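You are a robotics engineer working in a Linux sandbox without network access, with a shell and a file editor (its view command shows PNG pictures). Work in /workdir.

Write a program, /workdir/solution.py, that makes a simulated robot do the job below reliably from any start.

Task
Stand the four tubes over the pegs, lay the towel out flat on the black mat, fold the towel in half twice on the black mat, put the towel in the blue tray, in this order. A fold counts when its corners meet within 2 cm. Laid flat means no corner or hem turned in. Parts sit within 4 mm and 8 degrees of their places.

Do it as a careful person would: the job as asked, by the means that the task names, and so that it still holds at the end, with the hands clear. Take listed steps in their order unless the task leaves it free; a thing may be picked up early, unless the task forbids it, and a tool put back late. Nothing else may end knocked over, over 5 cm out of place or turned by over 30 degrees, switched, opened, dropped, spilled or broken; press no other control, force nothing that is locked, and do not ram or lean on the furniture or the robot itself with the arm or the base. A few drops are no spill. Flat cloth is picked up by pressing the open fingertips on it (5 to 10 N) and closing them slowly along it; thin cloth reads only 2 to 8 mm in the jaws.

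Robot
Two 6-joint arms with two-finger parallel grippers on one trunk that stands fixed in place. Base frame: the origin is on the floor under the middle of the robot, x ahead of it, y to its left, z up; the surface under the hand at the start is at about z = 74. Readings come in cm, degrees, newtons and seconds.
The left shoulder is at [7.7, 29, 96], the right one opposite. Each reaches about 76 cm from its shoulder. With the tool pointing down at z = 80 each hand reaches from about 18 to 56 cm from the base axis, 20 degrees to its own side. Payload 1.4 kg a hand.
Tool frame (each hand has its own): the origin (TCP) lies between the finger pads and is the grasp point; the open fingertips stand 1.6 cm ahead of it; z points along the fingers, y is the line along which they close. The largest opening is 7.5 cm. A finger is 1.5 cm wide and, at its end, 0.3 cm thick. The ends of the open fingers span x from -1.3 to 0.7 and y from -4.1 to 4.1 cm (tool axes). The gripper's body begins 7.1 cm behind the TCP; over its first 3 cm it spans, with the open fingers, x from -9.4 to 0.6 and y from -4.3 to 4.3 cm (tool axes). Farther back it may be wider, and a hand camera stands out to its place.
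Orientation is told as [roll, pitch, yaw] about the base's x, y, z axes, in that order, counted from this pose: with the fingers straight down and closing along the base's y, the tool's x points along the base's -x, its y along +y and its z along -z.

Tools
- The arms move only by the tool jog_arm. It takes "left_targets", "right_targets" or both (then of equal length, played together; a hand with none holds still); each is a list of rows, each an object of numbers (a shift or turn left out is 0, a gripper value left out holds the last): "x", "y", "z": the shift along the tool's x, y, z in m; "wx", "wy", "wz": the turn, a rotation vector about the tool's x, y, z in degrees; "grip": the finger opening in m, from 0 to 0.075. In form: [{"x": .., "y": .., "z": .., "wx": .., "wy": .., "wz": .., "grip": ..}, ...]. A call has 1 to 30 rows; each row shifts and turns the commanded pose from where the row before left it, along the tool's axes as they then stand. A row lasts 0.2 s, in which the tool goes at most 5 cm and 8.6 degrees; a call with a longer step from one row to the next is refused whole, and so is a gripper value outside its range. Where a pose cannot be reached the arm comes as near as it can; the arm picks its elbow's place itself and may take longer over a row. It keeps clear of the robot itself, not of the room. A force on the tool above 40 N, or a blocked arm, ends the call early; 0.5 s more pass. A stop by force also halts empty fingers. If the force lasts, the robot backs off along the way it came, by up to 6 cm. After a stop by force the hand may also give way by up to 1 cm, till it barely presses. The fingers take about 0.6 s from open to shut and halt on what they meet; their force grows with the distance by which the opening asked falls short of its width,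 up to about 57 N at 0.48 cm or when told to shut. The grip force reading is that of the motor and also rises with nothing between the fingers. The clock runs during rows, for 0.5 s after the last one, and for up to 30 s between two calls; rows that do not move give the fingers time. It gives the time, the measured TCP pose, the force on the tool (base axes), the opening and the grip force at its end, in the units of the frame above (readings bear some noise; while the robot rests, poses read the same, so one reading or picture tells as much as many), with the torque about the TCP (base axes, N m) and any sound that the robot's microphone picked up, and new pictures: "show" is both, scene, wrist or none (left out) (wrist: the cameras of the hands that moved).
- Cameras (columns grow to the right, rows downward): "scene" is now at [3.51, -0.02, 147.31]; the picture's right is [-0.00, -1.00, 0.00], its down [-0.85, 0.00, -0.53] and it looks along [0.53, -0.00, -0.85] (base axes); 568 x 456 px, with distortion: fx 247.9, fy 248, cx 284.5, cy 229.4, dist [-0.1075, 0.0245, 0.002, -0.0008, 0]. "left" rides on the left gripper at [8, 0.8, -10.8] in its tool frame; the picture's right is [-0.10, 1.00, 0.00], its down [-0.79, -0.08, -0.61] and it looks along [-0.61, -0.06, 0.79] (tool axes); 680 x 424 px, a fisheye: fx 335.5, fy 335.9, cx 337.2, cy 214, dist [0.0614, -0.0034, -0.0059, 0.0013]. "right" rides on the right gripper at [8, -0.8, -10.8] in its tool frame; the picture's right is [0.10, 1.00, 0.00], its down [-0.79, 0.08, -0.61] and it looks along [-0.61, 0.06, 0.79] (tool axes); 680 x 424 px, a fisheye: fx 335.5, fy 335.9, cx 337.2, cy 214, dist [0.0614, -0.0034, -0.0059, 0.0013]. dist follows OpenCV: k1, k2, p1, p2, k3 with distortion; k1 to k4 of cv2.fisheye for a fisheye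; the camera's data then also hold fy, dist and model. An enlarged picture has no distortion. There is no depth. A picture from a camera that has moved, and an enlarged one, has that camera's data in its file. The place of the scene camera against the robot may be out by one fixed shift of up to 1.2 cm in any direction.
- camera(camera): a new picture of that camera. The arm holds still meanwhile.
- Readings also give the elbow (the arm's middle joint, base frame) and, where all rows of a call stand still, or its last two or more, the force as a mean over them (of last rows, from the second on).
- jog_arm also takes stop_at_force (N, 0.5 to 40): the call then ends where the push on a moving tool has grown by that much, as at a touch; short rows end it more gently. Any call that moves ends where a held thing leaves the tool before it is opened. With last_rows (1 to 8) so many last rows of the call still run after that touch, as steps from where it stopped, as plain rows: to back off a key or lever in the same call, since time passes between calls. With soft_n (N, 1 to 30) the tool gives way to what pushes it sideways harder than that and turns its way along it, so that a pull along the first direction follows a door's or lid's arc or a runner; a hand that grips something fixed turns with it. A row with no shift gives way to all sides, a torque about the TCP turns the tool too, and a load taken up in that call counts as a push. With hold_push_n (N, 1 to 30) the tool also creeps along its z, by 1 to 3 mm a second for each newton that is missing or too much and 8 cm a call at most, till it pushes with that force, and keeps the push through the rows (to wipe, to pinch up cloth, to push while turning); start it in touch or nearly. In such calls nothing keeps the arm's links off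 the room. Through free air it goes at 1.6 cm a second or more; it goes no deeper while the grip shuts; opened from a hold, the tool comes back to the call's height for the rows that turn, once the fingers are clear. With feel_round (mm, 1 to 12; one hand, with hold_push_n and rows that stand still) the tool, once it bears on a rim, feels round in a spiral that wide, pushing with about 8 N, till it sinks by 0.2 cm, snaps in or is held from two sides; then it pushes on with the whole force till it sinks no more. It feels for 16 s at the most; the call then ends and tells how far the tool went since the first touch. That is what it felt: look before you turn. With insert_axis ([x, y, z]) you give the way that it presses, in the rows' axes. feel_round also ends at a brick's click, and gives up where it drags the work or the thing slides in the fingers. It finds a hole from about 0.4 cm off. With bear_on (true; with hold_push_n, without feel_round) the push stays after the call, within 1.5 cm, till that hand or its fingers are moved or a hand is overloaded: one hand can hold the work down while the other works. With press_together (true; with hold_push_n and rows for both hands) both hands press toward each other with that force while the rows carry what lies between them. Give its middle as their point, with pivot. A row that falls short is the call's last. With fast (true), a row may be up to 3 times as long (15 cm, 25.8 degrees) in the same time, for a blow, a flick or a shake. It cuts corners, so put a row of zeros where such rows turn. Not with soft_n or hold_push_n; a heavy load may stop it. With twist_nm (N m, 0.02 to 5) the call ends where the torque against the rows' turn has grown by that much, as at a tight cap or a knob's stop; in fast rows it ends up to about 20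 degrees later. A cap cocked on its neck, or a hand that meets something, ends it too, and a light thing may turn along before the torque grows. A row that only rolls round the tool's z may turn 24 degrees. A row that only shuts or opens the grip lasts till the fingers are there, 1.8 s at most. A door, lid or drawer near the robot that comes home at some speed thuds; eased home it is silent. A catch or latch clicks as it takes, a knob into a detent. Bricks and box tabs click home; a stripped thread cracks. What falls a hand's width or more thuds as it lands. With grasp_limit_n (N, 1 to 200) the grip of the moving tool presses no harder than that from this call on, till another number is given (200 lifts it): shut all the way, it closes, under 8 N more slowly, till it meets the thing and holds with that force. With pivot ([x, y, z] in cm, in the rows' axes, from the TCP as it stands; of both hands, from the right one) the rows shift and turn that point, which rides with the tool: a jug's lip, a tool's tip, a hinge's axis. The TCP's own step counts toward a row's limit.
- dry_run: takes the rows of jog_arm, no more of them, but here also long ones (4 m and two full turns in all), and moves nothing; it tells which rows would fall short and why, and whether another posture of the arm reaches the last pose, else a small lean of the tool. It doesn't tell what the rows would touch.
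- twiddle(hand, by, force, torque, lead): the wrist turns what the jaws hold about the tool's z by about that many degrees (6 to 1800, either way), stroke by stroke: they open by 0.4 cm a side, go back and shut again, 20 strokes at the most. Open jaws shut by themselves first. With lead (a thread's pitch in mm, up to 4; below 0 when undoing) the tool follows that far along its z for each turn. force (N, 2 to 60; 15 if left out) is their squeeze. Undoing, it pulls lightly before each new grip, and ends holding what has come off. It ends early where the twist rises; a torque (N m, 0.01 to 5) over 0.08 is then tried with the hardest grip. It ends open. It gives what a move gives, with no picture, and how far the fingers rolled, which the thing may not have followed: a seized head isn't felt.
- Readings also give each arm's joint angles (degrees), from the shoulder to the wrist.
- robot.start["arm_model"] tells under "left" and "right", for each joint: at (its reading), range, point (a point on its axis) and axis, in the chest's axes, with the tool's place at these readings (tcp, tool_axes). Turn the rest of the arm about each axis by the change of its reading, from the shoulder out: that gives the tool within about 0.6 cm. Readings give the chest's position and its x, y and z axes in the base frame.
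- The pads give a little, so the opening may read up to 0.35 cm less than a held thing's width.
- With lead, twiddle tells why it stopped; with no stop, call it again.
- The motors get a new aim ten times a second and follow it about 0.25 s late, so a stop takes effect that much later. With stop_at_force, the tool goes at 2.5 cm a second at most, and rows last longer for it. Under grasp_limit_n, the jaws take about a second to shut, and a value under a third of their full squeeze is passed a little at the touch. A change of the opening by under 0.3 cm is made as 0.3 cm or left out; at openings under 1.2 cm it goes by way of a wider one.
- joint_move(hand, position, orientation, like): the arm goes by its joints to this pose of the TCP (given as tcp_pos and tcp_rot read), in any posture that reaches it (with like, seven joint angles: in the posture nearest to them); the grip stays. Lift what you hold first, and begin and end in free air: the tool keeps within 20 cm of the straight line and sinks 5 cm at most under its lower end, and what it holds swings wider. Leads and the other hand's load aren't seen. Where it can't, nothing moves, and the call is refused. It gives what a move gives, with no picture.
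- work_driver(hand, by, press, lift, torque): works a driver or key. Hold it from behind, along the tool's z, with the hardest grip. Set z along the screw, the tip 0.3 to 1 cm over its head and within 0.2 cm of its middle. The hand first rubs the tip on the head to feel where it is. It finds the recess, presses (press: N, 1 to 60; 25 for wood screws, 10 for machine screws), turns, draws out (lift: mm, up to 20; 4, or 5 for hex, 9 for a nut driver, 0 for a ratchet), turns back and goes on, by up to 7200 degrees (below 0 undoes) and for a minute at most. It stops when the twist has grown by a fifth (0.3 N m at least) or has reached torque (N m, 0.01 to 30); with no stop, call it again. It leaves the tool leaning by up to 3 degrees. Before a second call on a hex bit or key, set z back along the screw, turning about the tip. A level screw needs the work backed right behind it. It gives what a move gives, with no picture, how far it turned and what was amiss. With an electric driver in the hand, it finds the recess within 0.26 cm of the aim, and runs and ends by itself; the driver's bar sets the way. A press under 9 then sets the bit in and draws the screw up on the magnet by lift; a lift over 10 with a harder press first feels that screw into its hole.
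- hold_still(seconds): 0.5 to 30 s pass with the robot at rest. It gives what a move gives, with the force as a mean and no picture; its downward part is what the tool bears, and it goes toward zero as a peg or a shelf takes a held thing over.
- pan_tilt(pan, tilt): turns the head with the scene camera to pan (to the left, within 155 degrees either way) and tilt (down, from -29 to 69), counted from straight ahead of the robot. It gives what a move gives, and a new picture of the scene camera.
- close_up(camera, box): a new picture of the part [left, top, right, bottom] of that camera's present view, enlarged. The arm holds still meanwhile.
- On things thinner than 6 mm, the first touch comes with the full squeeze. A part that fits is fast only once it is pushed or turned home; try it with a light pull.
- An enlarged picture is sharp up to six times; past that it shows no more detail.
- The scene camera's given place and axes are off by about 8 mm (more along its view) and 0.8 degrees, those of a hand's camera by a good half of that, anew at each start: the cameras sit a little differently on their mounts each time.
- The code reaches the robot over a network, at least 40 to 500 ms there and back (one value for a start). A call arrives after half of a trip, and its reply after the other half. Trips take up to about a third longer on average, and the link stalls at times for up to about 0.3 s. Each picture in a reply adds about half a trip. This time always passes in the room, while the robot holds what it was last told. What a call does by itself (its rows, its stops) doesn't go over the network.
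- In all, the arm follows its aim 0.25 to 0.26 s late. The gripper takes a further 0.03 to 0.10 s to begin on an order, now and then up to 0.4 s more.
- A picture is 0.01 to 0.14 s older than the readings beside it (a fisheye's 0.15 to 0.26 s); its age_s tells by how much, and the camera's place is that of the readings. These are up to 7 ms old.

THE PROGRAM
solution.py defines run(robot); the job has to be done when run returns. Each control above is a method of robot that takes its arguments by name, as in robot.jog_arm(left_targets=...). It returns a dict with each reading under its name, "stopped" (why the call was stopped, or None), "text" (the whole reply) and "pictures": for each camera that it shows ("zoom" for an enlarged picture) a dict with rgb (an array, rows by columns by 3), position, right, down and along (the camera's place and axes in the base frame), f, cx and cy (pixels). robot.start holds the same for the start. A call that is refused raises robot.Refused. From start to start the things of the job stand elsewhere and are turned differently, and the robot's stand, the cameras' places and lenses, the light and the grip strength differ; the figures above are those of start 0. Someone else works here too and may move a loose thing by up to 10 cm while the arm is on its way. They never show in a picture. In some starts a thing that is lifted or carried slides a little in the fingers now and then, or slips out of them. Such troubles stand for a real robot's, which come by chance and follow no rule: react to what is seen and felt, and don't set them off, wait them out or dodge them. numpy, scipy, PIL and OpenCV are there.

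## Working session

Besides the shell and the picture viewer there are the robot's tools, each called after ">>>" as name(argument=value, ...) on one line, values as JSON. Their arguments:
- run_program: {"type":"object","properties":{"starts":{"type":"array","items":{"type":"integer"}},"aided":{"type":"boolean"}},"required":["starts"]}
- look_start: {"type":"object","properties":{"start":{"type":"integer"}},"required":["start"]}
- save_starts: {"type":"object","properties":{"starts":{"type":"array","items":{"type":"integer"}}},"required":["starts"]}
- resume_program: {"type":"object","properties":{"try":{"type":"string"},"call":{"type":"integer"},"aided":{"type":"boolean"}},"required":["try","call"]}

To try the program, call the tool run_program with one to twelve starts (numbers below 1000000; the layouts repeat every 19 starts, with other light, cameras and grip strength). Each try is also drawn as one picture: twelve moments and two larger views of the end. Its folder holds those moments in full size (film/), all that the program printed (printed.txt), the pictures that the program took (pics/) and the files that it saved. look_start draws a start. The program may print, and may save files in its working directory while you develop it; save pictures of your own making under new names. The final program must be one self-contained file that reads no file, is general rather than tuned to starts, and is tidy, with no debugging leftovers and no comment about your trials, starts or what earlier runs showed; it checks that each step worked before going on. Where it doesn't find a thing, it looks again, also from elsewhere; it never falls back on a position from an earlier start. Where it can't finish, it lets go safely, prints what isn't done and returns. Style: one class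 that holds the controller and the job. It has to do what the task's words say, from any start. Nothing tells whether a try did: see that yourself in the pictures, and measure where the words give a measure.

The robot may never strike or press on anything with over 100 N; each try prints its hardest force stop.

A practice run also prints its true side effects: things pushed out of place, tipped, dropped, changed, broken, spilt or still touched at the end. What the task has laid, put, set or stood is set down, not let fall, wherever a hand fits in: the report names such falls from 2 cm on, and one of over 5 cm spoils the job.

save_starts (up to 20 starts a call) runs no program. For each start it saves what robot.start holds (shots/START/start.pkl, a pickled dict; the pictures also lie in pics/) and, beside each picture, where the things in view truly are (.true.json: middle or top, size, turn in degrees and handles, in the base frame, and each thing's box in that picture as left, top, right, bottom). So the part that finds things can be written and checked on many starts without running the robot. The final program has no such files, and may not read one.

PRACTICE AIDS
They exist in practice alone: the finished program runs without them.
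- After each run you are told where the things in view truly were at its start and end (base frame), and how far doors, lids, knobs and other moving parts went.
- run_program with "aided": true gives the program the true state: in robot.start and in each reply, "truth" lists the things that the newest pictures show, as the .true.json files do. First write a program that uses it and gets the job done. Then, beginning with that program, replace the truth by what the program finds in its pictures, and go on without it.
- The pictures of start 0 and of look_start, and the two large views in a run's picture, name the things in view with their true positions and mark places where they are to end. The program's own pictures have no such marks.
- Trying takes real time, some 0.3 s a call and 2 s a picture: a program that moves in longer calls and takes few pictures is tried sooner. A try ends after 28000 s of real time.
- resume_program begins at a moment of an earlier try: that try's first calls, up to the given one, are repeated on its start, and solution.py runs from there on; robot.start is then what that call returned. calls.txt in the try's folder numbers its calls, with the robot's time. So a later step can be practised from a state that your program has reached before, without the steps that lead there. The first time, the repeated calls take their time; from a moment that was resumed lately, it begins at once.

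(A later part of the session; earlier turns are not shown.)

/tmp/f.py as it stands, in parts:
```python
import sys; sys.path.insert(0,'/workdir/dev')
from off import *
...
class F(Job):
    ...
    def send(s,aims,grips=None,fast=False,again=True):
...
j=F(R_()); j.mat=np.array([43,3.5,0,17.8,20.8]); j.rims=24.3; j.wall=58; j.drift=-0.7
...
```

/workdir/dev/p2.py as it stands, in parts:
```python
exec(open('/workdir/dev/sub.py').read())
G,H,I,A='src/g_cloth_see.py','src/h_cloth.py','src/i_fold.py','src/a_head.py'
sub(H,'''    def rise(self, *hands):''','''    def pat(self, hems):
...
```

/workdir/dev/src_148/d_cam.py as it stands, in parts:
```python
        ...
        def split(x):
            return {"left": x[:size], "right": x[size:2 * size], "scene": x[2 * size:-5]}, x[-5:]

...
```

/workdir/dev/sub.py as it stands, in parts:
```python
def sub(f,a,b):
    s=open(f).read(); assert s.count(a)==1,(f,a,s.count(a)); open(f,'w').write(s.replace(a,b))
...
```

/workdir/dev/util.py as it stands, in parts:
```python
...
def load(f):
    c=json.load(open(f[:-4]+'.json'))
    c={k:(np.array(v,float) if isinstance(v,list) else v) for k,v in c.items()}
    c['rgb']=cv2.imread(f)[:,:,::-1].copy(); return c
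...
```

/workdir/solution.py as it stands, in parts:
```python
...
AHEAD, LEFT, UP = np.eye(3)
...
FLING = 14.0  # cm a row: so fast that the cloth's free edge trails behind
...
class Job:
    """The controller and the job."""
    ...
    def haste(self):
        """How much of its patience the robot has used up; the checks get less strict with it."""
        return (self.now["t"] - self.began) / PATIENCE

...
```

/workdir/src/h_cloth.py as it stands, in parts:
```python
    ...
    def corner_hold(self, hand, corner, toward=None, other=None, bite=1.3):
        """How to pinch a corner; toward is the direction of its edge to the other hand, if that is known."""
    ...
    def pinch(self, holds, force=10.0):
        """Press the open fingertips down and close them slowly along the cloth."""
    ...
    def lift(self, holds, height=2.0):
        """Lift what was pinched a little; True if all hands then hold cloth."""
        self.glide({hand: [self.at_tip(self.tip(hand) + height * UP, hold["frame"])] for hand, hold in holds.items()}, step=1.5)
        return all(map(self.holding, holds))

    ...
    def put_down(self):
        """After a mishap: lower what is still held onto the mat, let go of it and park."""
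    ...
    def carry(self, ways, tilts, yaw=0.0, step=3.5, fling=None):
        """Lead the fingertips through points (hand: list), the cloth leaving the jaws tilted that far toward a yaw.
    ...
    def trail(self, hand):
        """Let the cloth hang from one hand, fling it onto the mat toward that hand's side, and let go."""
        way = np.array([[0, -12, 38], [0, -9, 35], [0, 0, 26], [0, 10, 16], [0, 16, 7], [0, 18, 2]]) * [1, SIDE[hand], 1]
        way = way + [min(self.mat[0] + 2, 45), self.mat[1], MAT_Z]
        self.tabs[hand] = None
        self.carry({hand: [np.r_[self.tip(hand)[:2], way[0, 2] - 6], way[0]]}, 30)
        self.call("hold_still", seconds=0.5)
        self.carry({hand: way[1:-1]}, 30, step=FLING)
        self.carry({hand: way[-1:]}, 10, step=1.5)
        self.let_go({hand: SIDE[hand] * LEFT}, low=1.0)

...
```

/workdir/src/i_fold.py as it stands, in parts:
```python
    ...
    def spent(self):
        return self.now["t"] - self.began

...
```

```bash
cd /workdir && cat > /tmp/ed.py <<'EOF'
import sys; sys.path.insert(0,'/workdir/dev')
from sub import *
f='src/h_cloth.py'
sub(f,'''way[0, 2] - 6], way[0]]}, 30)
''','''way[0, 2] - 6], way[0]]}, 30, fling={hand: way[2:]})
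''')
sub(f,'''self.carry({hand: way[1:-1]}, 30, step=FLING)''','''self.carry({hand: way[1:-1]}, 30, step=FLING, fling={hand: way[2:]})''')
EOF
python3 /tmp/ed.py && cat >> /tmp/f.py <<'EOF'
for h in ('right','left'):
    hold=j.corner_hold(h,dict(tip=np.array([40,-6.*(1 if h=='right' else -1),74.6]),edges=np.array([AHEAD,LEFT]))); j.pinch({h:hold}); j.lift({h:hold})
    F.send.__defaults__; 
    if h=='left': F.send=lambda s,aims,*a,**k: s.sent.update({h:x[-1] for h,x in aims.items()})
    j.trail(h)
j.put_down(); print('ok', j.haste(), j.spent())
EOF
sed -i 's/^for (l,r,sg) in .*/for (l,r,sg) in ():/' /tmp/f.py; python3 /tmp/f.py && cat src/*.py > solution.py && python3 -m py_compile solution.py && rm -rf __pycache__ && grep -n "haste()\|spent()" solution.py | cut -c1-150
```

```text
    right [ 59.  37.  45.  38. -41.  41.] [ 43.7  15.7 112.8] z [ 0.9   0.22 -0.37] x [-0.42  0.26 -0.87] clear 32.9 room 5.2
    right [ 60.  41.  41.  56. -55.  47.] [ 43.2  10.3 108.9] z [ 0.9  -0.08 -0.43] x [-0.41  0.13 -0.9 ] clear 29.0 room 4.0
    right [ 52.  15.  99.   5. -41.  35.] [ 44.2   4.8 103.2] z [ 0.92  0.12 -0.37] x [-0.39  0.2  -0.9 ] clear 23.0 room 15.7
    right [ 48.  11. 118. -12. -38.  32.] [44.3 -0.3 98.3] z [ 0.93  0.11 -0.35] x [-0.37  0.22 -0.9 ] clear 18.1 room 14.3
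    right [ 42.  10. 133. -29. -32.  28.] [44.4 -5.2 93.4] z [ 0.93  0.12 -0.35] x [-0.36  0.21 -0.91] clear 13.3 room 11.9
    right [ 33.  26. 147. -60. -23.  22.] [ 44.  -11.3  82.8] z [ 0.92  0.13 -0.37] x [-0.39  0.16 -0.91] clear 6.7 room 2.6
    right [ 33.  26. 147. -54. -27.  25.] [ 43. -13.  81.] z [ 0.89  0.04 -0.44] x [-0.44  0.15 -0.88] clear 6.2 room 1.8
Traceback (most recent call last):
  File "/tmp/f.py", line 32, in <module>
    j.put_down(); print('ok', j.haste(), j.spent())
    ~~~~~~~~~~^^
  File "<string>", line 1383, in put_down
  File "<string>", line 1410, in carry
  File "<string>", line 1404, in axes
KeyError: 'left'
```

```bash
cd /workdir && cat src/*.py > solution.py && python3 -m py_compile solution.py && rm -rf __pycache__ && grep -n "haste()\|spent()\|TIME_LIMIT" solution.py | cut -c1-150; python3 -c "
exec(open('solution.py').read())
class R: start={'t':0.0}
j=Job(R()); print(j.haste(), j.spent())"
```

```text
74:PATIENCE, TIME_LIMIT = 6000.0, 2850.0  # seconds, after which a folded towel is taken as it is, and the job is given up
1554:        for passes in itertools.takewhile(lambda _: self.spent() < TIME_LIMIT, itertools.count()):
1558:                towel, leeway = passes and self.spread(plan), min(max(passes / PASSES, self.haste() - 0.4), 1)
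1641:                if self.length(off).max() < 1 + 0.5 * self.haste():
1679:        neat = uneven < 1.3 + 0.3 * self.haste() and abs(plan["area"] / AREA - 0.27) < 0.03
1684:        if apart < 1.75 + 0.3 * self.haste():
1686:        if self.haste() < 1 or abs(plan["area"] / AREA - 0.27) > 0.06:
1776:        return np.sqrt(self.spent() / PATIENCE)
1780:        while self.spent() < TIME_LIMIT:
0.0 0.0
```

>>> run_program(starts=[204,205,206,207,208,209,210,211,212,218])

```text
start 204: the program ran to its end; ended at 850 s after 569 calls; force stops 0; side effects: none; picture: runs/151_start204/film.png
truly, at the start (base frame, cm): peg drainer middle [57.1, -28.5, 76.5], turned 89.0 degrees; rinsed tube middle [28.0, -25.4, 77.3], turned 93.0 degrees; rinsed tube middle [39.2, -25.8, 77.3], turned 179.0 degrees; rinsed tube middle [38.0, -20.1, 77.3], turned -1.0 degrees; rinsed tube middle [33.7, -26.2, 77.3], turned 157.0 degrees; towel middle [58.9, 40.1, 75.9], its own corners [[53.7, 44.8, 77.2], [54.9, 30.6, 74.5], [68.2, 32.6, 74.5], [64.9, 49.4, 74.8]], 31% lying open; black mat top [43.0, 3.5, 74.3], turned -90.0 degrees; tray top [33.8, 39.3, 74.4], turned -96.0 degrees; blue tray middle [33.8, 39.3, 75.1], turned -96.0 degrees
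truly, at the end (base frame, cm): peg drainer middle [57.1, -28.5, 76.5], turned 89.0 degrees; rinsed tube middle [54.1, -31.6, 78.7], turned 22.0 degrees; rinsed tube middle [54.3, -25.6, 78.7], turned 168.0 degrees; rinsed tube middle [60.2, -31.5, 78.7], turned -18.0 degrees; rinsed tube middle [60.2, -25.6, 78.7], turned 136.0 degrees; towel middle [34.1, 39.8, 74.9], its own corners [[27.5, 32.0, 75.0], [27.4, 32.4, 75.1], [27.1, 32.5, 75.5], [27.8, 32.5, 74.8]], 27% lying open; black mat top [43.0, 3.5, 74.3], turned -90.0 degrees; tray top [33.8, 39.3, 74.4], turned -96.0 degrees; blue tray middle [33.8, 39.3, 75.1], turned -96.0 degrees
done

start 205: the program ran to its end; ended at 1559 s after 867 calls; force stops 0; side effects: none; picture: runs/151_start205/film.png
truly, at the start (base frame, cm): peg drainer middle [69.0, -32.3, 76.5], turned -27.0 degrees; rinsed tube middle [40.6, -32.8, 77.3], turned 28.0 degrees; rinsed tube middle [29.9, -23.9, 77.3], turned 165.0 degrees; rinsed tube middle [50.2, -39.1, 77.3], turned -73.0 degrees; rinsed tube middle [53.4, -32.7, 77.3], turned 84.0 degrees; towel middle [56.0, 36.4, 75.9], its own corners [[51.8, 42.0, 77.2], [50.5, 27.8, 74.5], [63.9, 27.4, 74.5], [63.6, 44.5, 74.8]], 30% lying open; black mat top [48.0, -1.5, 74.3], turned -90.0 degrees; tray top [36.6, 32.6, 74.4], turned -90.0 degrees; blue tray middle [36.6, 32.6, 75.1], turned -90.0 degrees; low tub middle [56.4, 36.3, 76.0], turned -90.0 degrees
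truly, at the end (base frame, cm): peg drainer middle [69.0, -32.3, 76.5], turned -27.0 degrees; rinsed tube middle [73.1, -31.2, 78.7], turned 29.0 degrees; rinsed tube middle [65.1, -33.6, 78.7], turned 75.0 degrees; rinsed tube middle [70.3, -36.4, 78.7], turned -53.0 degrees; rinsed tube middle [67.8, -28.2, 78.7], turned 54.0 degrees; towel middle [36.5, 33.3, 75.0], its own corners [[31.6, 24.0, 74.6], [30.6, 24.9, 75.0], [30.8, 25.4, 75.2], [30.9, 25.8, 74.9]], 27% lying open; black mat top [48.0, -1.5, 74.3], turned -90.0 degrees; tray top [35.8, 33.6, 74.4], turned -94.0 degrees; blue tray middle [35.8, 33.6, 75.1], turned -94.0 degrees; low tub middle [56.4, 36.3, 76.0], turned -90.0 degrees
done

start 206: the program ran to its end; ended at 1106 s after 679 calls; force stops 0; side effects: none; picture: runs/151_start206/film.png
truly, at the start (base frame, cm): peg drainer middle [50.9, -25.7, 76.5], turned 89.0 degrees; rinsed tube middle [31.3, -28.6, 77.3], turned -176.0 degrees; rinsed tube middle [24.1, -24.3, 77.3], turned -8.0 degrees; rinsed tube middle [31.9, -22.6, 77.3], turned 89.0 degrees; rinsed tube middle [40.3, -33.5, 77.3], turned -150.0 degrees; towel middle [51.8, 36.5, 75.9], its own corners [[47.5, 42.1, 77.2], [46.2, 27.9, 74.5], [59.6, 27.6, 74.5], [59.3, 44.6, 74.8]], 30% lying open; black mat top [38.0, 3.5, 74.3], turned -90.0 degrees; tray top [28.0, 38.1, 74.4], turned -83.0 degrees; blue tray middle [28.0, 38.1, 75.1], turned -83.0 degrees; low tub middle [52.2, 36.4, 76.0], turned -90.0 degrees
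truly, at the end (base frame, cm): peg drainer middle [50.9, -25.7, 76.5], turned 89.0 degrees; rinsed tube middle [48.0, -22.8, 78.7], turned 144.0 degrees; rinsed tube middle [47.9, -28.8, 78.7], turned -145.0 degrees; rinsed tube middle [54.0, -28.8, 78.7], turned 96.0 degrees; rinsed tube middle [53.9, -22.9, 78.7], turned -140.0 degrees; towel middle [26.6, 39.6, 74.9], its own corners [[20.9, 30.6, 74.9], [20.9, 31.2, 75.2], [20.9, 31.7, 75.8], [21.5, 31.6, 74.6]], 26% lying open; black mat top [38.0, 3.5, 74.3], turned -90.0 degrees; tray top [28.0, 38.1, 74.4], turned -83.0 degrees; blue tray middle [28.0, 38.1, 75.1], turned -83.0 degrees; low tub middle [52.3, 36.6, 76.0], turned -90.0 degrees
while spreading the towel: stopped in row 4 (left hand): the held thing left the tool; the commanded pose is now the measured one
done

start 207: the program ran to its end; ended at 1001 s after 567 calls; force stops 0; side effects: none; picture: runs/151_start207/film.png
truly, at the start (base frame, cm): peg drainer middle [56.6, -33.3, 76.5], turned -2.0 degrees; rinsed tube middle [31.7, -38.7, 77.3], turned 162.0 degrees; rinsed tube middle [37.4, -39.0, 77.3], turned -5.0 degrees; rinsed tube middle [36.3, -32.9, 77.3], turned -143.0 degrees; rinsed tube middle [33.6, -27.7, 77.3], turned -156.0 degrees; towel middle [67.8, 32.2, 75.9], its own corners [[65.3, 38.7, 77.2], [60.1, 25.4, 74.5], [72.9, 21.4, 74.5], [77.3, 37.9, 74.8]], 31% lying open; black mat top [48.0, -1.5, 74.3], turned -90.0 degrees; tray top [40.6, 34.6, 74.4], turned -92.0 degrees; blue tray middle [40.6, 34.6, 75.1], turned -92.0 degrees
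truly, at the end (base frame, cm): peg drainer middle [56.6, -33.3, 76.5], turned -2.0 degrees; rinsed tube middle [53.6, -30.3, 78.7], turned -158.0 degrees; rinsed tube middle [53.6, -36.3, 78.7], turned 14.0 degrees; rinsed tube middle [59.7, -30.4, 78.7], turned -164.0 degrees; rinsed tube middle [59.5, -36.3, 78.7], turned -114.0 degrees; towel middle [41.2, 35.1, 74.9], its own corners [[35.3, 26.9, 75.1], [34.6, 27.5, 74.6], [34.4, 27.7, 75.3], [35.0, 27.6, 74.5]], 27% lying open; black mat top [48.0, -1.5, 74.3], turned -90.0 degrees; tray top [40.6, 34.6, 74.4], turned -92.0 degrees; blue tray middle [40.6, 34.6, 75.1], turned -92.0 degrees
done

start 208: the program ran to its end; ended at 1777 s after 1135 calls; force stops 3, the hardest at 40 N; side effects: none; picture: runs/151_start208/film.png
truly, at the start (base frame, cm): peg drainer middle [53.9, -27.7, 76.5], turned 34.0 degrees; rinsed tube middle [31.3, -23.7, 77.3], turned -152.0 degrees; rinsed tube middle [32.9, -32.2, 77.3], turned 153.0 degrees; rinsed tube middle [26.1, -24.4, 77.3], turned -16.0 degrees; rinsed tube middle [38.4, -25.4, 77.3], turned -179.0 degrees; towel middle [51.0, 38.1, 75.9], its own corners [[45.5, 42.5, 77.2], [47.6, 28.4, 74.5], [60.7, 31.1, 74.5], [56.4, 47.7, 74.8]], 31% lying open; black mat top [38.0, 3.5, 74.3], turned -90.0 degrees; tray top [29.7, 39.5, 74.4], turned -89.0 degrees; blue tray middle [29.7, 39.5, 75.1], turned -89.0 degrees; low tub middle [51.4, 38.0, 76.0], turned -77.0 degrees
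truly, at the end (base frame, cm): peg drainer middle [53.9, -27.7, 76.5], turned 34.0 degrees; rinsed tube middle [53.0, -31.9, 78.7], turned -152.0 degrees; rinsed tube middle [54.6, -23.5, 78.7], turned 153.0 degrees; rinsed tube middle [49.8, -27.0, 78.7], turned -107.0 degrees; rinsed tube middle [58.2, -28.4, 78.7], turned 171.0 degrees; towel middle [30.2, 40.3, 74.9], its own corners [[24.4, 31.4, 75.3], [25.0, 32.7, 74.9], [25.5, 31.8, 74.9], [24.2, 31.9, 74.5]], 27% lying open; black mat top [38.0, 3.5, 74.3], turned -90.0 degrees; tray top [29.7, 39.5, 74.4], turned -89.0 degrees; blue tray middle [29.7, 39.5, 75.1], turned -89.0 degrees; low tub middle [51.4, 38.0, 76.0], turned -77.0 degrees
while spreading the towel: stopped in row 3 (right hand): the force on the tool passed its limit at 40 N (the readings are from after the stop); the commanded pose is now the measured one
while spreading the towel: stopped in row 4 (right hand): the force on the tool passed its limit at 40 N (the readings are from after the stop); the commanded pose is now the measured one
beginning anew with the towel: the corners of the twice folded towel do not meet
while spreading the towel: stopped in row 7 (right hand): the held thing left the tool; the commanded pose is now the measured one
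beginning anew with the towel: stopped in row 2 (left hand): the held thing left the tool; the commanded pose is now the measured one
while spreading the towel: stopped in row 4 (left hand): the held thing left the tool; the commanded pose is now the measured one
while spreading the towel: stopped in row 4 (right hand): the force on the tool passed its limit at 40 N (the readings are from after the stop); the commanded pose is now the measured one
beginning anew with the towel: stopped in row 2 (left hand): the held thing left the tool; the commanded pose is now the measured one
done

start 209: the program ran to its end; ended at 985 s after 598 calls; force stops 0; side effects: none; picture: runs/151_start209/film.png
truly, at the start (base frame, cm): peg drainer middle [66.3, -32.8, 76.5], turned 90.0 degrees; rinsed tube middle [45.4, -31.3, 77.3], turned -108.0 degrees; rinsed tube middle [31.6, -30.6, 77.3], turned 51.0 degrees; rinsed tube middle [37.0, -29.9, 77.3], turned -127.0 degrees; rinsed tube middle [47.9, -38.4, 77.3], turned 74.0 degrees; towel middle [62.6, 33.7, 75.9], its own corners [[57.6, 38.6, 77.2], [58.4, 24.4, 74.5], [71.7, 26.0, 74.5], [68.9, 42.9, 74.8]], 31% lying open; black mat top [48.0, -1.5, 74.3], turned -90.0 degrees; tray top [38.8, 33.5, 74.4], turned -94.0 degrees; blue tray middle [38.8, 33.5, 75.1], turned -94.0 degrees; low tub middle [63.0, 33.6, 76.0], turned -82.0 degrees
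truly, at the end (base frame, cm): peg drainer middle [66.3, -32.8, 76.5], turned 89.0 degrees; rinsed tube middle [63.4, -35.8, 78.7], turned -77.0 degrees; rinsed tube middle [63.2, -29.6, 78.7], turned 14.0 degrees; rinsed tube middle [69.2, -29.8, 78.7], turned -132.0 degrees; rinsed tube middle [69.3, -35.9, 78.7], turned 64.0 degrees; towel middle [39.4, 34.1, 75.0], its own corners [[33.0, 25.9, 74.8], [33.2, 26.2, 75.0], [32.7, 26.7, 75.8], [33.3, 26.7, 74.7]], 27% lying open; black mat top [48.0, -1.5, 74.3], turned -90.0 degrees; tray top [38.8, 33.6, 74.4], turned -94.0 degrees; blue tray middle [38.8, 33.6, 75.1], turned -94.0 degrees
done

start 210: the program ran to its end; ended at 1151 s after 589 calls; force stops 0; side effects: none; picture: runs/151_start210/film.png
truly, at the start (base frame, cm): peg drainer middle [68.2, -32.3, 76.5], turned -11.0 degrees; rinsed tube middle [46.2, -39.5, 77.3], turned 118.0 degrees; rinsed tube middle [52.4, -36.0, 77.3], turned 145.0 degrees; rinsed tube middle [30.0, -38.7, 77.3], turned -11.0 degrees; rinsed tube middle [38.3, -31.7, 77.3], turned 26.0 degrees; towel middle [61.9, 27.5, 75.9], its own corners [[57.2, 32.6, 77.2], [57.3, 18.4, 74.5], [70.6, 19.3, 74.5], [68.7, 36.3, 74.8]], 31% lying open; black mat top [43.0, -6.5, 74.3], turned -90.0 degrees; tray top [34.4, 28.4, 74.4], turned -92.0 degrees; blue tray middle [34.4, 28.4, 75.1], turned -92.0 degrees; low tub middle [62.4, 27.4, 76.0], turned -85.0 degrees
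truly, at the end (base frame, cm): peg drainer middle [68.2, -32.4, 76.5], turned -11.0 degrees; rinsed tube middle [70.7, -36.0, 78.7], turned 167.0 degrees; rinsed tube middle [66.0, -28.8, 78.7], turned 155.0 degrees; rinsed tube middle [64.8, -34.9, 78.7], turned 38.0 degrees; rinsed tube middle [71.6, -30.1, 78.7], turned 15.0 degrees; towel middle [34.3, 29.6, 74.9], its own corners [[28.3, 21.4, 74.9], [27.3, 22.2, 75.0], [27.2, 22.4, 75.8], [28.2, 22.2, 74.8]], 27% lying open; black mat top [43.0, -6.5, 74.3], turned -90.0 degrees; tray top [34.2, 28.9, 74.4], turned -94.0 degrees; blue tray middle [34.2, 28.9, 75.1], turned -94.0 degrees
done

start 211: the program ran to its end; ended at 2855 s after 1384 calls; force stops 0; side effects: none; picture: runs/151_start211/film.png
truly, at the start (base frame, cm): peg drainer middle [73.7, -27.7, 76.5], turned 117.0 degrees; rinsed tube middle [43.6, -26.2, 77.3], turned -38.0 degrees; rinsed tube middle [42.5, -32.7, 77.3], turned 111.0 degrees; rinsed tube middle [42.1, -38.9, 77.3], turned 159.0 degrees; rinsed tube middle [30.5, -29.0, 77.3], turned 176.0 degrees; towel middle [66.2, 34.8, 75.9], its own corners [[62.0, 40.4, 77.2], [60.7, 26.2, 74.5], [74.0, 25.8, 74.5], [73.8, 42.9, 74.8]], 30% lying open; black mat top [48.0, -1.5, 74.3], turned -90.0 degrees; tray top [38.2, 33.1, 74.4], turned -96.0 degrees; blue tray middle [38.2, 33.1, 75.1], turned -96.0 degrees
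truly, at the end (base frame, cm): peg drainer middle [69.4, -27.9, 76.5], turned 114.0 degrees; rinsed tube middle [68.0, -32.0, 78.7], turned 4.0 degrees; rinsed tube middle [71.0, -24.1, 78.7], turned 95.0 degrees; rinsed tube middle [73.5, -29.6, 78.7], turned 163.0 degrees; rinsed tube middle [65.5, -26.3, 78.7], turned 86.0 degrees; towel middle [40.5, 1.7, 74.5], its own corners [[52.2, 20.0, 74.4], [53.0, -12.8, 75.2], [33.9, -15.5, 74.7], [30.7, 16.8, 76.0]], 86% lying open; black mat top [48.0, -1.5, 74.3], turned -90.0 degrees; tray top [37.7, 34.4, 74.4], turned -99.0 degrees; blue tray middle [37.7, 34.4, 75.1], turned -99.0 degrees
beginning anew with the towel: the corners of the twice folded towel do not meet
beginning anew with the towel: the corners of the twice folded towel do not meet
while spreading the towel: stopped in row 13 (left hand): the arm was blocked (arm near the other arm); the commanded pose is now the measured one
gave up: the towel would not lie flat; not done: lay the towel out flat, fold it twice, put it in the tray

start 212: the program ran to its end; ended at 2866 s after 1444 calls; force stops 2, the hardest at 40 N; side effects: none; picture: runs/151_start212/film.png
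truly, at the start (base frame, cm): peg drainer middle [62.3, -29.4, 76.5], turned 109.0 degrees; rinsed tube middle [26.5, -30.2, 77.3], turned -111.0 degrees; rinsed tube middle [50.4, -34.0, 77.3], turned -137.0 degrees; rinsed tube middle [28.7, -37.2, 77.3], turned -163.0 degrees; rinsed tube middle [37.0, -30.3, 77.3], turned -27.0 degrees; towel middle [59.8, 31.7, 75.9], its own corners [[55.1, 36.9, 77.2], [55.0, 22.7, 74.5], [68.4, 23.4, 74.5], [66.7, 40.4, 74.8]], 31% lying open; black mat top [43.0, -1.5, 74.3], turned -90.0 degrees; tray top [35.1, 34.4, 74.4], turned -94.0 degrees; blue tray middle [35.1, 34.4, 75.1], turned -94.0 degrees
truly, at the end (base frame, cm): peg drainer middle [62.3, -29.4, 76.5], turned 109.0 degrees; rinsed tube middle [58.6, -27.4, 78.7], turned 160.0 degrees; rinsed tube middle [66.1, -31.4, 78.7], turned -157.0 degrees; rinsed tube middle [60.6, -33.1, 78.7], turned -93.0 degrees; rinsed tube middle [64.3, -25.4, 78.7], turned -27.0 degrees; towel middle [39.5, 1.2, 74.6], its own corners [[53.6, -14.9, 74.6], [50.3, 18.4, 75.0], [30.3, 17.0, 75.4], [31.9, -15.7, 75.4]], 87% lying open; black mat top [43.0, -1.5, 74.3], turned -90.0 degrees; tray top [35.1, 34.4, 74.4], turned -94.0 degrees; blue tray middle [35.1, 34.4, 75.1], turned -94.0 degrees
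beginning anew with the towel: stopped in row 6 (left hand): the force on the tool passed its limit at 40 N (the readings are from after the stop); the commanded pose is now the measured one
while spreading the towel: stopped in row 4 (left hand): the force on the tool passed its limit at 40 N (the readings are from after the stop); the commanded pose is now the measured one
beginning anew with the towel: the corners of the twice folded towel do not meet
gave up: the towel would not lie flat; not done: lay the towel out flat, fold it twice, put it in the tray

start 218: the program ran to its end; ended at 2893 s after 1505 calls; force stops 0; side effects: none; picture: runs/151_start218/film.png
truly, at the start (base frame, cm): peg drainer middle [50.0, -26.0, 76.5], turned -90.0 degrees; rinsed tube middle [41.2, -34.0, 77.3], turned 91.0 degrees; rinsed tube middle [51.0, -35.9, 77.3], turned 35.0 degrees; rinsed tube middle [28.5, -21.5, 77.3], turned -97.0 degrees; rinsed tube middle [35.5, -31.8, 77.3], turned -23.0 degrees; towel middle [60.1, 36.0, 75.9], its own corners [[56.2, 41.8, 77.2], [54.0, 27.8, 74.5], [67.3, 26.5, 74.5], [68.1, 43.6, 74.8]], 30% lying open; black mat top [43.0, 3.5, 74.3], turned -90.0 degrees; tray top [34.5, 38.0, 74.4], turned -90.0 degrees; blue tray middle [34.5, 38.0, 75.1], turned -90.0 degrees; low tub middle [60.4, 35.8, 76.0], turned -94.0 degrees
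truly, at the end (base frame, cm): peg drainer middle [50.0, -26.0, 76.5], turned -90.0 degrees; rinsed tube middle [53.1, -23.2, 78.7], turned 103.0 degrees; rinsed tube middle [53.0, -29.1, 78.7], turned 115.0 degrees; rinsed tube middle [47.2, -29.0, 78.7], turned -157.0 degrees; rinsed tube middle [47.2, -23.0, 78.7], turned -10.0 degrees; towel middle [36.3, -1.9, 75.5], its own corners [[39.9, -13.3, 74.6], [36.8, -13.3, 75.1], [30.1, -1.1, 74.5], [39.5, 6.2, 74.4]], 34% lying open; black mat top [43.0, 3.5, 74.3], turned -90.0 degrees; tray top [34.5, 38.0, 74.4], turned -90.0 degrees; blue tray middle [34.5, 38.0, 75.1], turned -90.0 degrees
beginning anew with the towel: the corners of the twice folded towel do not meet
while spreading the towel: stopped in row 4 (right hand): the held thing left the tool; the commanded pose is now the measured one
while spreading the towel: a pose was out of reach
beginning anew with the towel: the corners of the twice folded towel do not meet
while spreading the towel: stopped in row 12 (left hand): the held thing left the tool; the commanded pose is now the measured one
beginning anew with the towel: the corners of the twice folded towel do not meet
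gave up: the towel would not lie flat; not done: lay the towel out flat, fold it twice, put it in the tray
```

```bash
cd /workdir && cat > /tmp/m.py <<'EOF'
import cv2,numpy as np,glob,json,sys,re
def pics(s):
    out=[]
    for f in sorted(glob.glob(f'runs/151_start{s}/pics/*_zoom.png'),key=lambda f:int(f.split('/')[-1].split('_')[0])):
        out.append((int(f.split('/')[-1].split('_')[0]),f,json.load(open(f[:-4]+'.json'))))
    return out
def matpics(s):
    P=pics(s); key=lambda j:(round(j['f']),round(j['cx']/8))
    from collections import Counter
    c=Counter(key(j) for n,f,j in P if abs(j['cx']-285)<200); k=c.most_common(1)[0][0]
    return [(n,f) for n,f,j in P if abs(j['f']-k[0])<25 and abs(j['cx']-8*k[1])<20]
if __name__=='__main__':
  for s in sys.argv[1:]:
    ims=[]
    for n,f in matpics(s):
        im=cv2.resize(cv2.imread(f),(200,160),interpolation=cv2.INTER_AREA); cv2.putText(im,str(n),(2,14),0,0.5,(0,255,255),1); ims.append(im)
    while len(ims)%10: ims.append(np.zeros_like(ims[0]))
    cv2.imwrite(f'pics/m{s}.png',np.vstack([np.hstack(ims[i:i+10]) for i in range(0,len(ims),10)]))
EOF
python3 /tmp/m.py 211 212 218; sed -n 1,169p src/f_tubes.py
```

```text
    # ---------------------------------------------------------- handling the tubes

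    def tube_grip(self, hand, tube, peg):
        """How to hold a tube so that there is room both where it stands and at its peg.

        Gives a cost, how high the tube is gripped, and the tool's axes at both places.
        """
        height, lean, heading = np.meshgrid((3.8, 4.5, 5.2), range(-30, 61, 5), range(-120, 121, 10), indexing="ij")
        frames, costs = self.axes(heading, lean), []
        for foot in (tube, peg):
            bearing, low = self.bearing(hand, foot), foot + height[..., None] * UP
            room = np.minimum(self.room(hand, (low, frames)), self.room(hand, (low + 6 * UP + 0.5 * self.level(bearing), frames)))
            costs.append(0.1 * np.abs(heading - bearing) + 0.15 * np.abs(lean - 25) + 3 * height + 20 * np.maximum(ROOM - room, 0))
        total = costs[0].min(-1) + costs[1].min(-1)
        best = np.unravel_index(total.argmin(), total.shape)
        return total[best], height[best][0], *(frames[best][cost[best].argmin()] for cost in costs)

    def wrist_look(self, hand, foot, height):
        """An enlarged picture, from the hand, of what stands that high on a point."""
        return self.close_look(self.look(hand), foot + np.stack(self.every((-2.5, 2.5), (-2.5, 2.5), (-0.5, height)), -1))

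    def holds_tube(self, hand):
        return abs(self.now[hand + "_width"] - 2 * TUBE[0, 1]) < 0.5

    def held_tube(self, hand):
        """Foot and axis of the tube in the hand."""
        p, frame = self.pose(hand)
        return p + frame @ self.tube[0], frame @ self.tube[1]

    def note_tube(self, hand, foot, axis):
        p, frame = self.pose(hand)
        self.tube = (foot - p) @ frame, axis @ frame

    def review_tube(self, hand, view):
        """See how the tube sits in the fingers now: it may have slid or swung."""
        (p, frame), (foot, axis), fits = self.pose(hand), self.tube, []
        for slid, swung in ((0, 0), (1.2, 0), (2.4, 0), (-1.2, 0), (0, 13), (0, 26), (0, -13), (0, -26)):
            axes = frame @ self.about(1, swung)
            fit = self.fit_tube(view, p + axes @ (foot - slid * axis), axes @ axis, (0.3, 0.3, 1, 2, 2))
            if fit is not None:
                fits.append((fit[2] - 0.04 * bool(slid) - 0.08 * bool(swung), *fit[:2]))
        if fits:
            self.note_tube(hand, *max(fits, key=lambda fit: fit[0])[1:])

    def upright(self, foot, frame):
        """The pose, near the given axes, that stands the held tube on a point."""
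        frame = Rotation.align_vectors([UP], [frame @ self.tube[1]])[0].as_matrix() @ frame
        return foot - frame @ self.tube[0], frame

    def take_tube(self, hand, foot, height, frame):
        """Look at a tube from the hand and grip it; True if it is then held."""
        self.sweep({hand: (foot + 15 * UP, frame)}, grip=5)
        self.move(hand, (foot + 11 * UP, frame))
        fit = self.fit_tube(self.wrist_look(hand, foot, 7), foot, doubt=(0.5, 0.5, 0.5, 0.01, 0.01))
        if fit is None or fit[2] < 0.2:
            return False
        for above, step in ((9, 2), (height, 1.2)):
            self.move(hand, (fit[0] + above * UP, frame), step=step)
            self.settle(hand)
        self.grip({hand: 0})
        self.note_tube(hand, fit[0], UP)
        self.tube[0][1] = 0
        return self.holds_tube(hand)

    def carry_tube(self, hand, foot, frame):
        """Lift the held tube over all that stands on the table and bring it above a point."""
        top = max(obstacle[3] for obstacle in self.obstacles) + 3.5
        self.move(hand, self.upright(np.r_[self.held_tube(hand)[0][:2], top], self.aim(hand)[1]), step=2)
        self.sweep({hand: self.upright(np.r_[foot[:2], top], frame)})
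        self.call("hold_still", seconds=0.5)
        if not self.holds_tube(hand):
            raise Blocked("the tube slipped out of the fingers")
        self.review_tube(hand, self.wrist_look(hand, self.held_tube(hand)[0] - 2 * UP, 9))

    def seat_tube(self, hand, peg, frame):
        """Line the held tube up with a peg and lower it; True if the peg is then well inside it."""
        lean = np.degrees(np.arcsin(-frame[2, 0]))
        in_sight = np.interp(lean, (40, 58), (6, 4.8)) * UP + np.interp(lean, (-25, 20), (4, 0)) * np.cross(frame[:, 1], UP)
        circling = 0.4 * self.level(np.arange(16) * 45) + np.linspace(2.8, 1.3, 16)[:, None] * UP
        for _ in range(3):
            self.move(hand, self.upright(peg + in_sight, frame), step=1.2)
            self.settle(hand, within=0.3)
            view = self.wrist_look(hand, peg, 14)
            peg = self.fit_peg(view, peg, (1, 1, 0.4, 0.01, 0.01), 2)
            if peg is None:
                return False
            self.review_tube(hand, view)
            aim = peg - PEG_BIAS * self.unit(peg - view["place"][0])
            self.move(hand, self.upright(aim + 4.5 * UP, frame), step=0.6)
            self.settle(hand, within=0.15)
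            self.move(hand, *(self.upright(aim + shift, frame) for shift in (2.8 * UP, *circling, UP, -0.5 * UP)), step=0.6)
            self.review_tube(hand, self.wrist_look(hand, peg, 9))
            off = self.held_tube(hand)[0] - peg
            if off[2] < 2.2 and self.length(off[:2]) < 1.2:
                return True
            self.move(hand, self.upright(peg + 5 * UP, frame), step=1.2)
        return False

    def leave_tube(self, hand):
        """Open the fingers and take them up off the tube."""
        p, frame = self.aim(hand)
        self.grip({hand: 4.2})
        self.move(hand, (p + 7 * UP, frame), step=1.5)
        self.tube = None

    def move_tube(self, hand, tube, peg, height, taking, setting):
        """Stand a tube over a peg, or, failing that, back where it was."""
        try:
            if self.take_tube(hand, tube, height, taking):
                self.carry_tube(hand, peg, setting)
                if self.seat_tube(hand, peg, setting):
                    self.leave_tube(hand)
        except Blocked as trouble:
            print("with a tube:", trouble)
        for _ in range(3):
            with contextlib.suppress(Blocked):
                if self.holds_tube(hand):
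                    self.carry_tube(hand, tube, taking)
                    self.move(hand, self.upright(tube + 2 * UP, taking), step=2)
                    self.move(hand, self.upright(tube - 0.5 * UP, taking), step=0.7)
                if self.tube is not None:
                    self.leave_tube(hand)
                return

    def draw_drainer(self, hand, peg, tubes):
        """Draw the drainer a little toward the arm by its nearest peg, but not into a tube."""
        _, height, frame, _ = self.tube_grip(hand, peg - 2 * UP, peg - 2 * UP)
        p = peg + (height - 2) * UP
        way = np.clip(self.length(peg - tubes).min() - 6.5, 0, 3.5) * self.level(self.bearing(hand, peg))
        self.sweep({hand: (p + 9 * UP, frame)}, grip=4.2)
        self.move(hand, (p + 4 * UP, frame), (p, frame), step=1.2)
        self.grip({hand: 0})
        self.move(hand, (p - way, frame), step=0.5)
        self.leave_tube(hand)

    def stand_tubes(self, hand="right"):
        """Put tubes on the pegs, the farthest peg first, till all four are seen to be covered."""
        self.squeeze([hand], 40)
        drawn = False
        for _ in range(14):
            try:
                self.park(hand)
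                bench = self.see_tubes()
                if bench["covered"] < 4 and not (bench["pegs"] and bench["tubes"]):
                    p, frame = self.parked(hand)
                    self.sweep({hand: (p - 12 * LEFT, frame)})
                    self.call("hold_still", seconds=0.5)
                    bench = self.see_tubes()
                if bench["covered"] == 4:
                    self.squeeze([hand], 200)
                    return
                if not (bench["pegs"] and bench["tubes"]):
                    continue
                pegs = sorted(bench["pegs"], key=lambda peg: self.length(peg - ARM_BASE[hand]))
                elbow = self.joints_for(hand, (pegs[-1] + 9 * UP, self.axes(self.bearing(hand, pegs[-1]), 55)))[2]
                if elbow < JOINT_LOW[2] + 6 and not drawn:
                    drawn = True
                    self.draw_drainer(hand, pegs[0], bench["tubes"])
                    continue
                grips = [(*self.tube_grip(hand, tube, pegs[-1]), tube) for tube in bench["tubes"]]
                _, *grip, tube = min(grips, key=lambda grip: grip[0] - 0.05 * grip[-1][0])
                self.move_tube(hand, tube, pegs[-1], *grip)
            except Blocked as trouble:
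                print("with the tubes:", trouble)
                with contextlib.suppress(Blocked):
                    self.leave_tube(hand)
        raise Unfinished("not all of the tubes stand over pegs")
```

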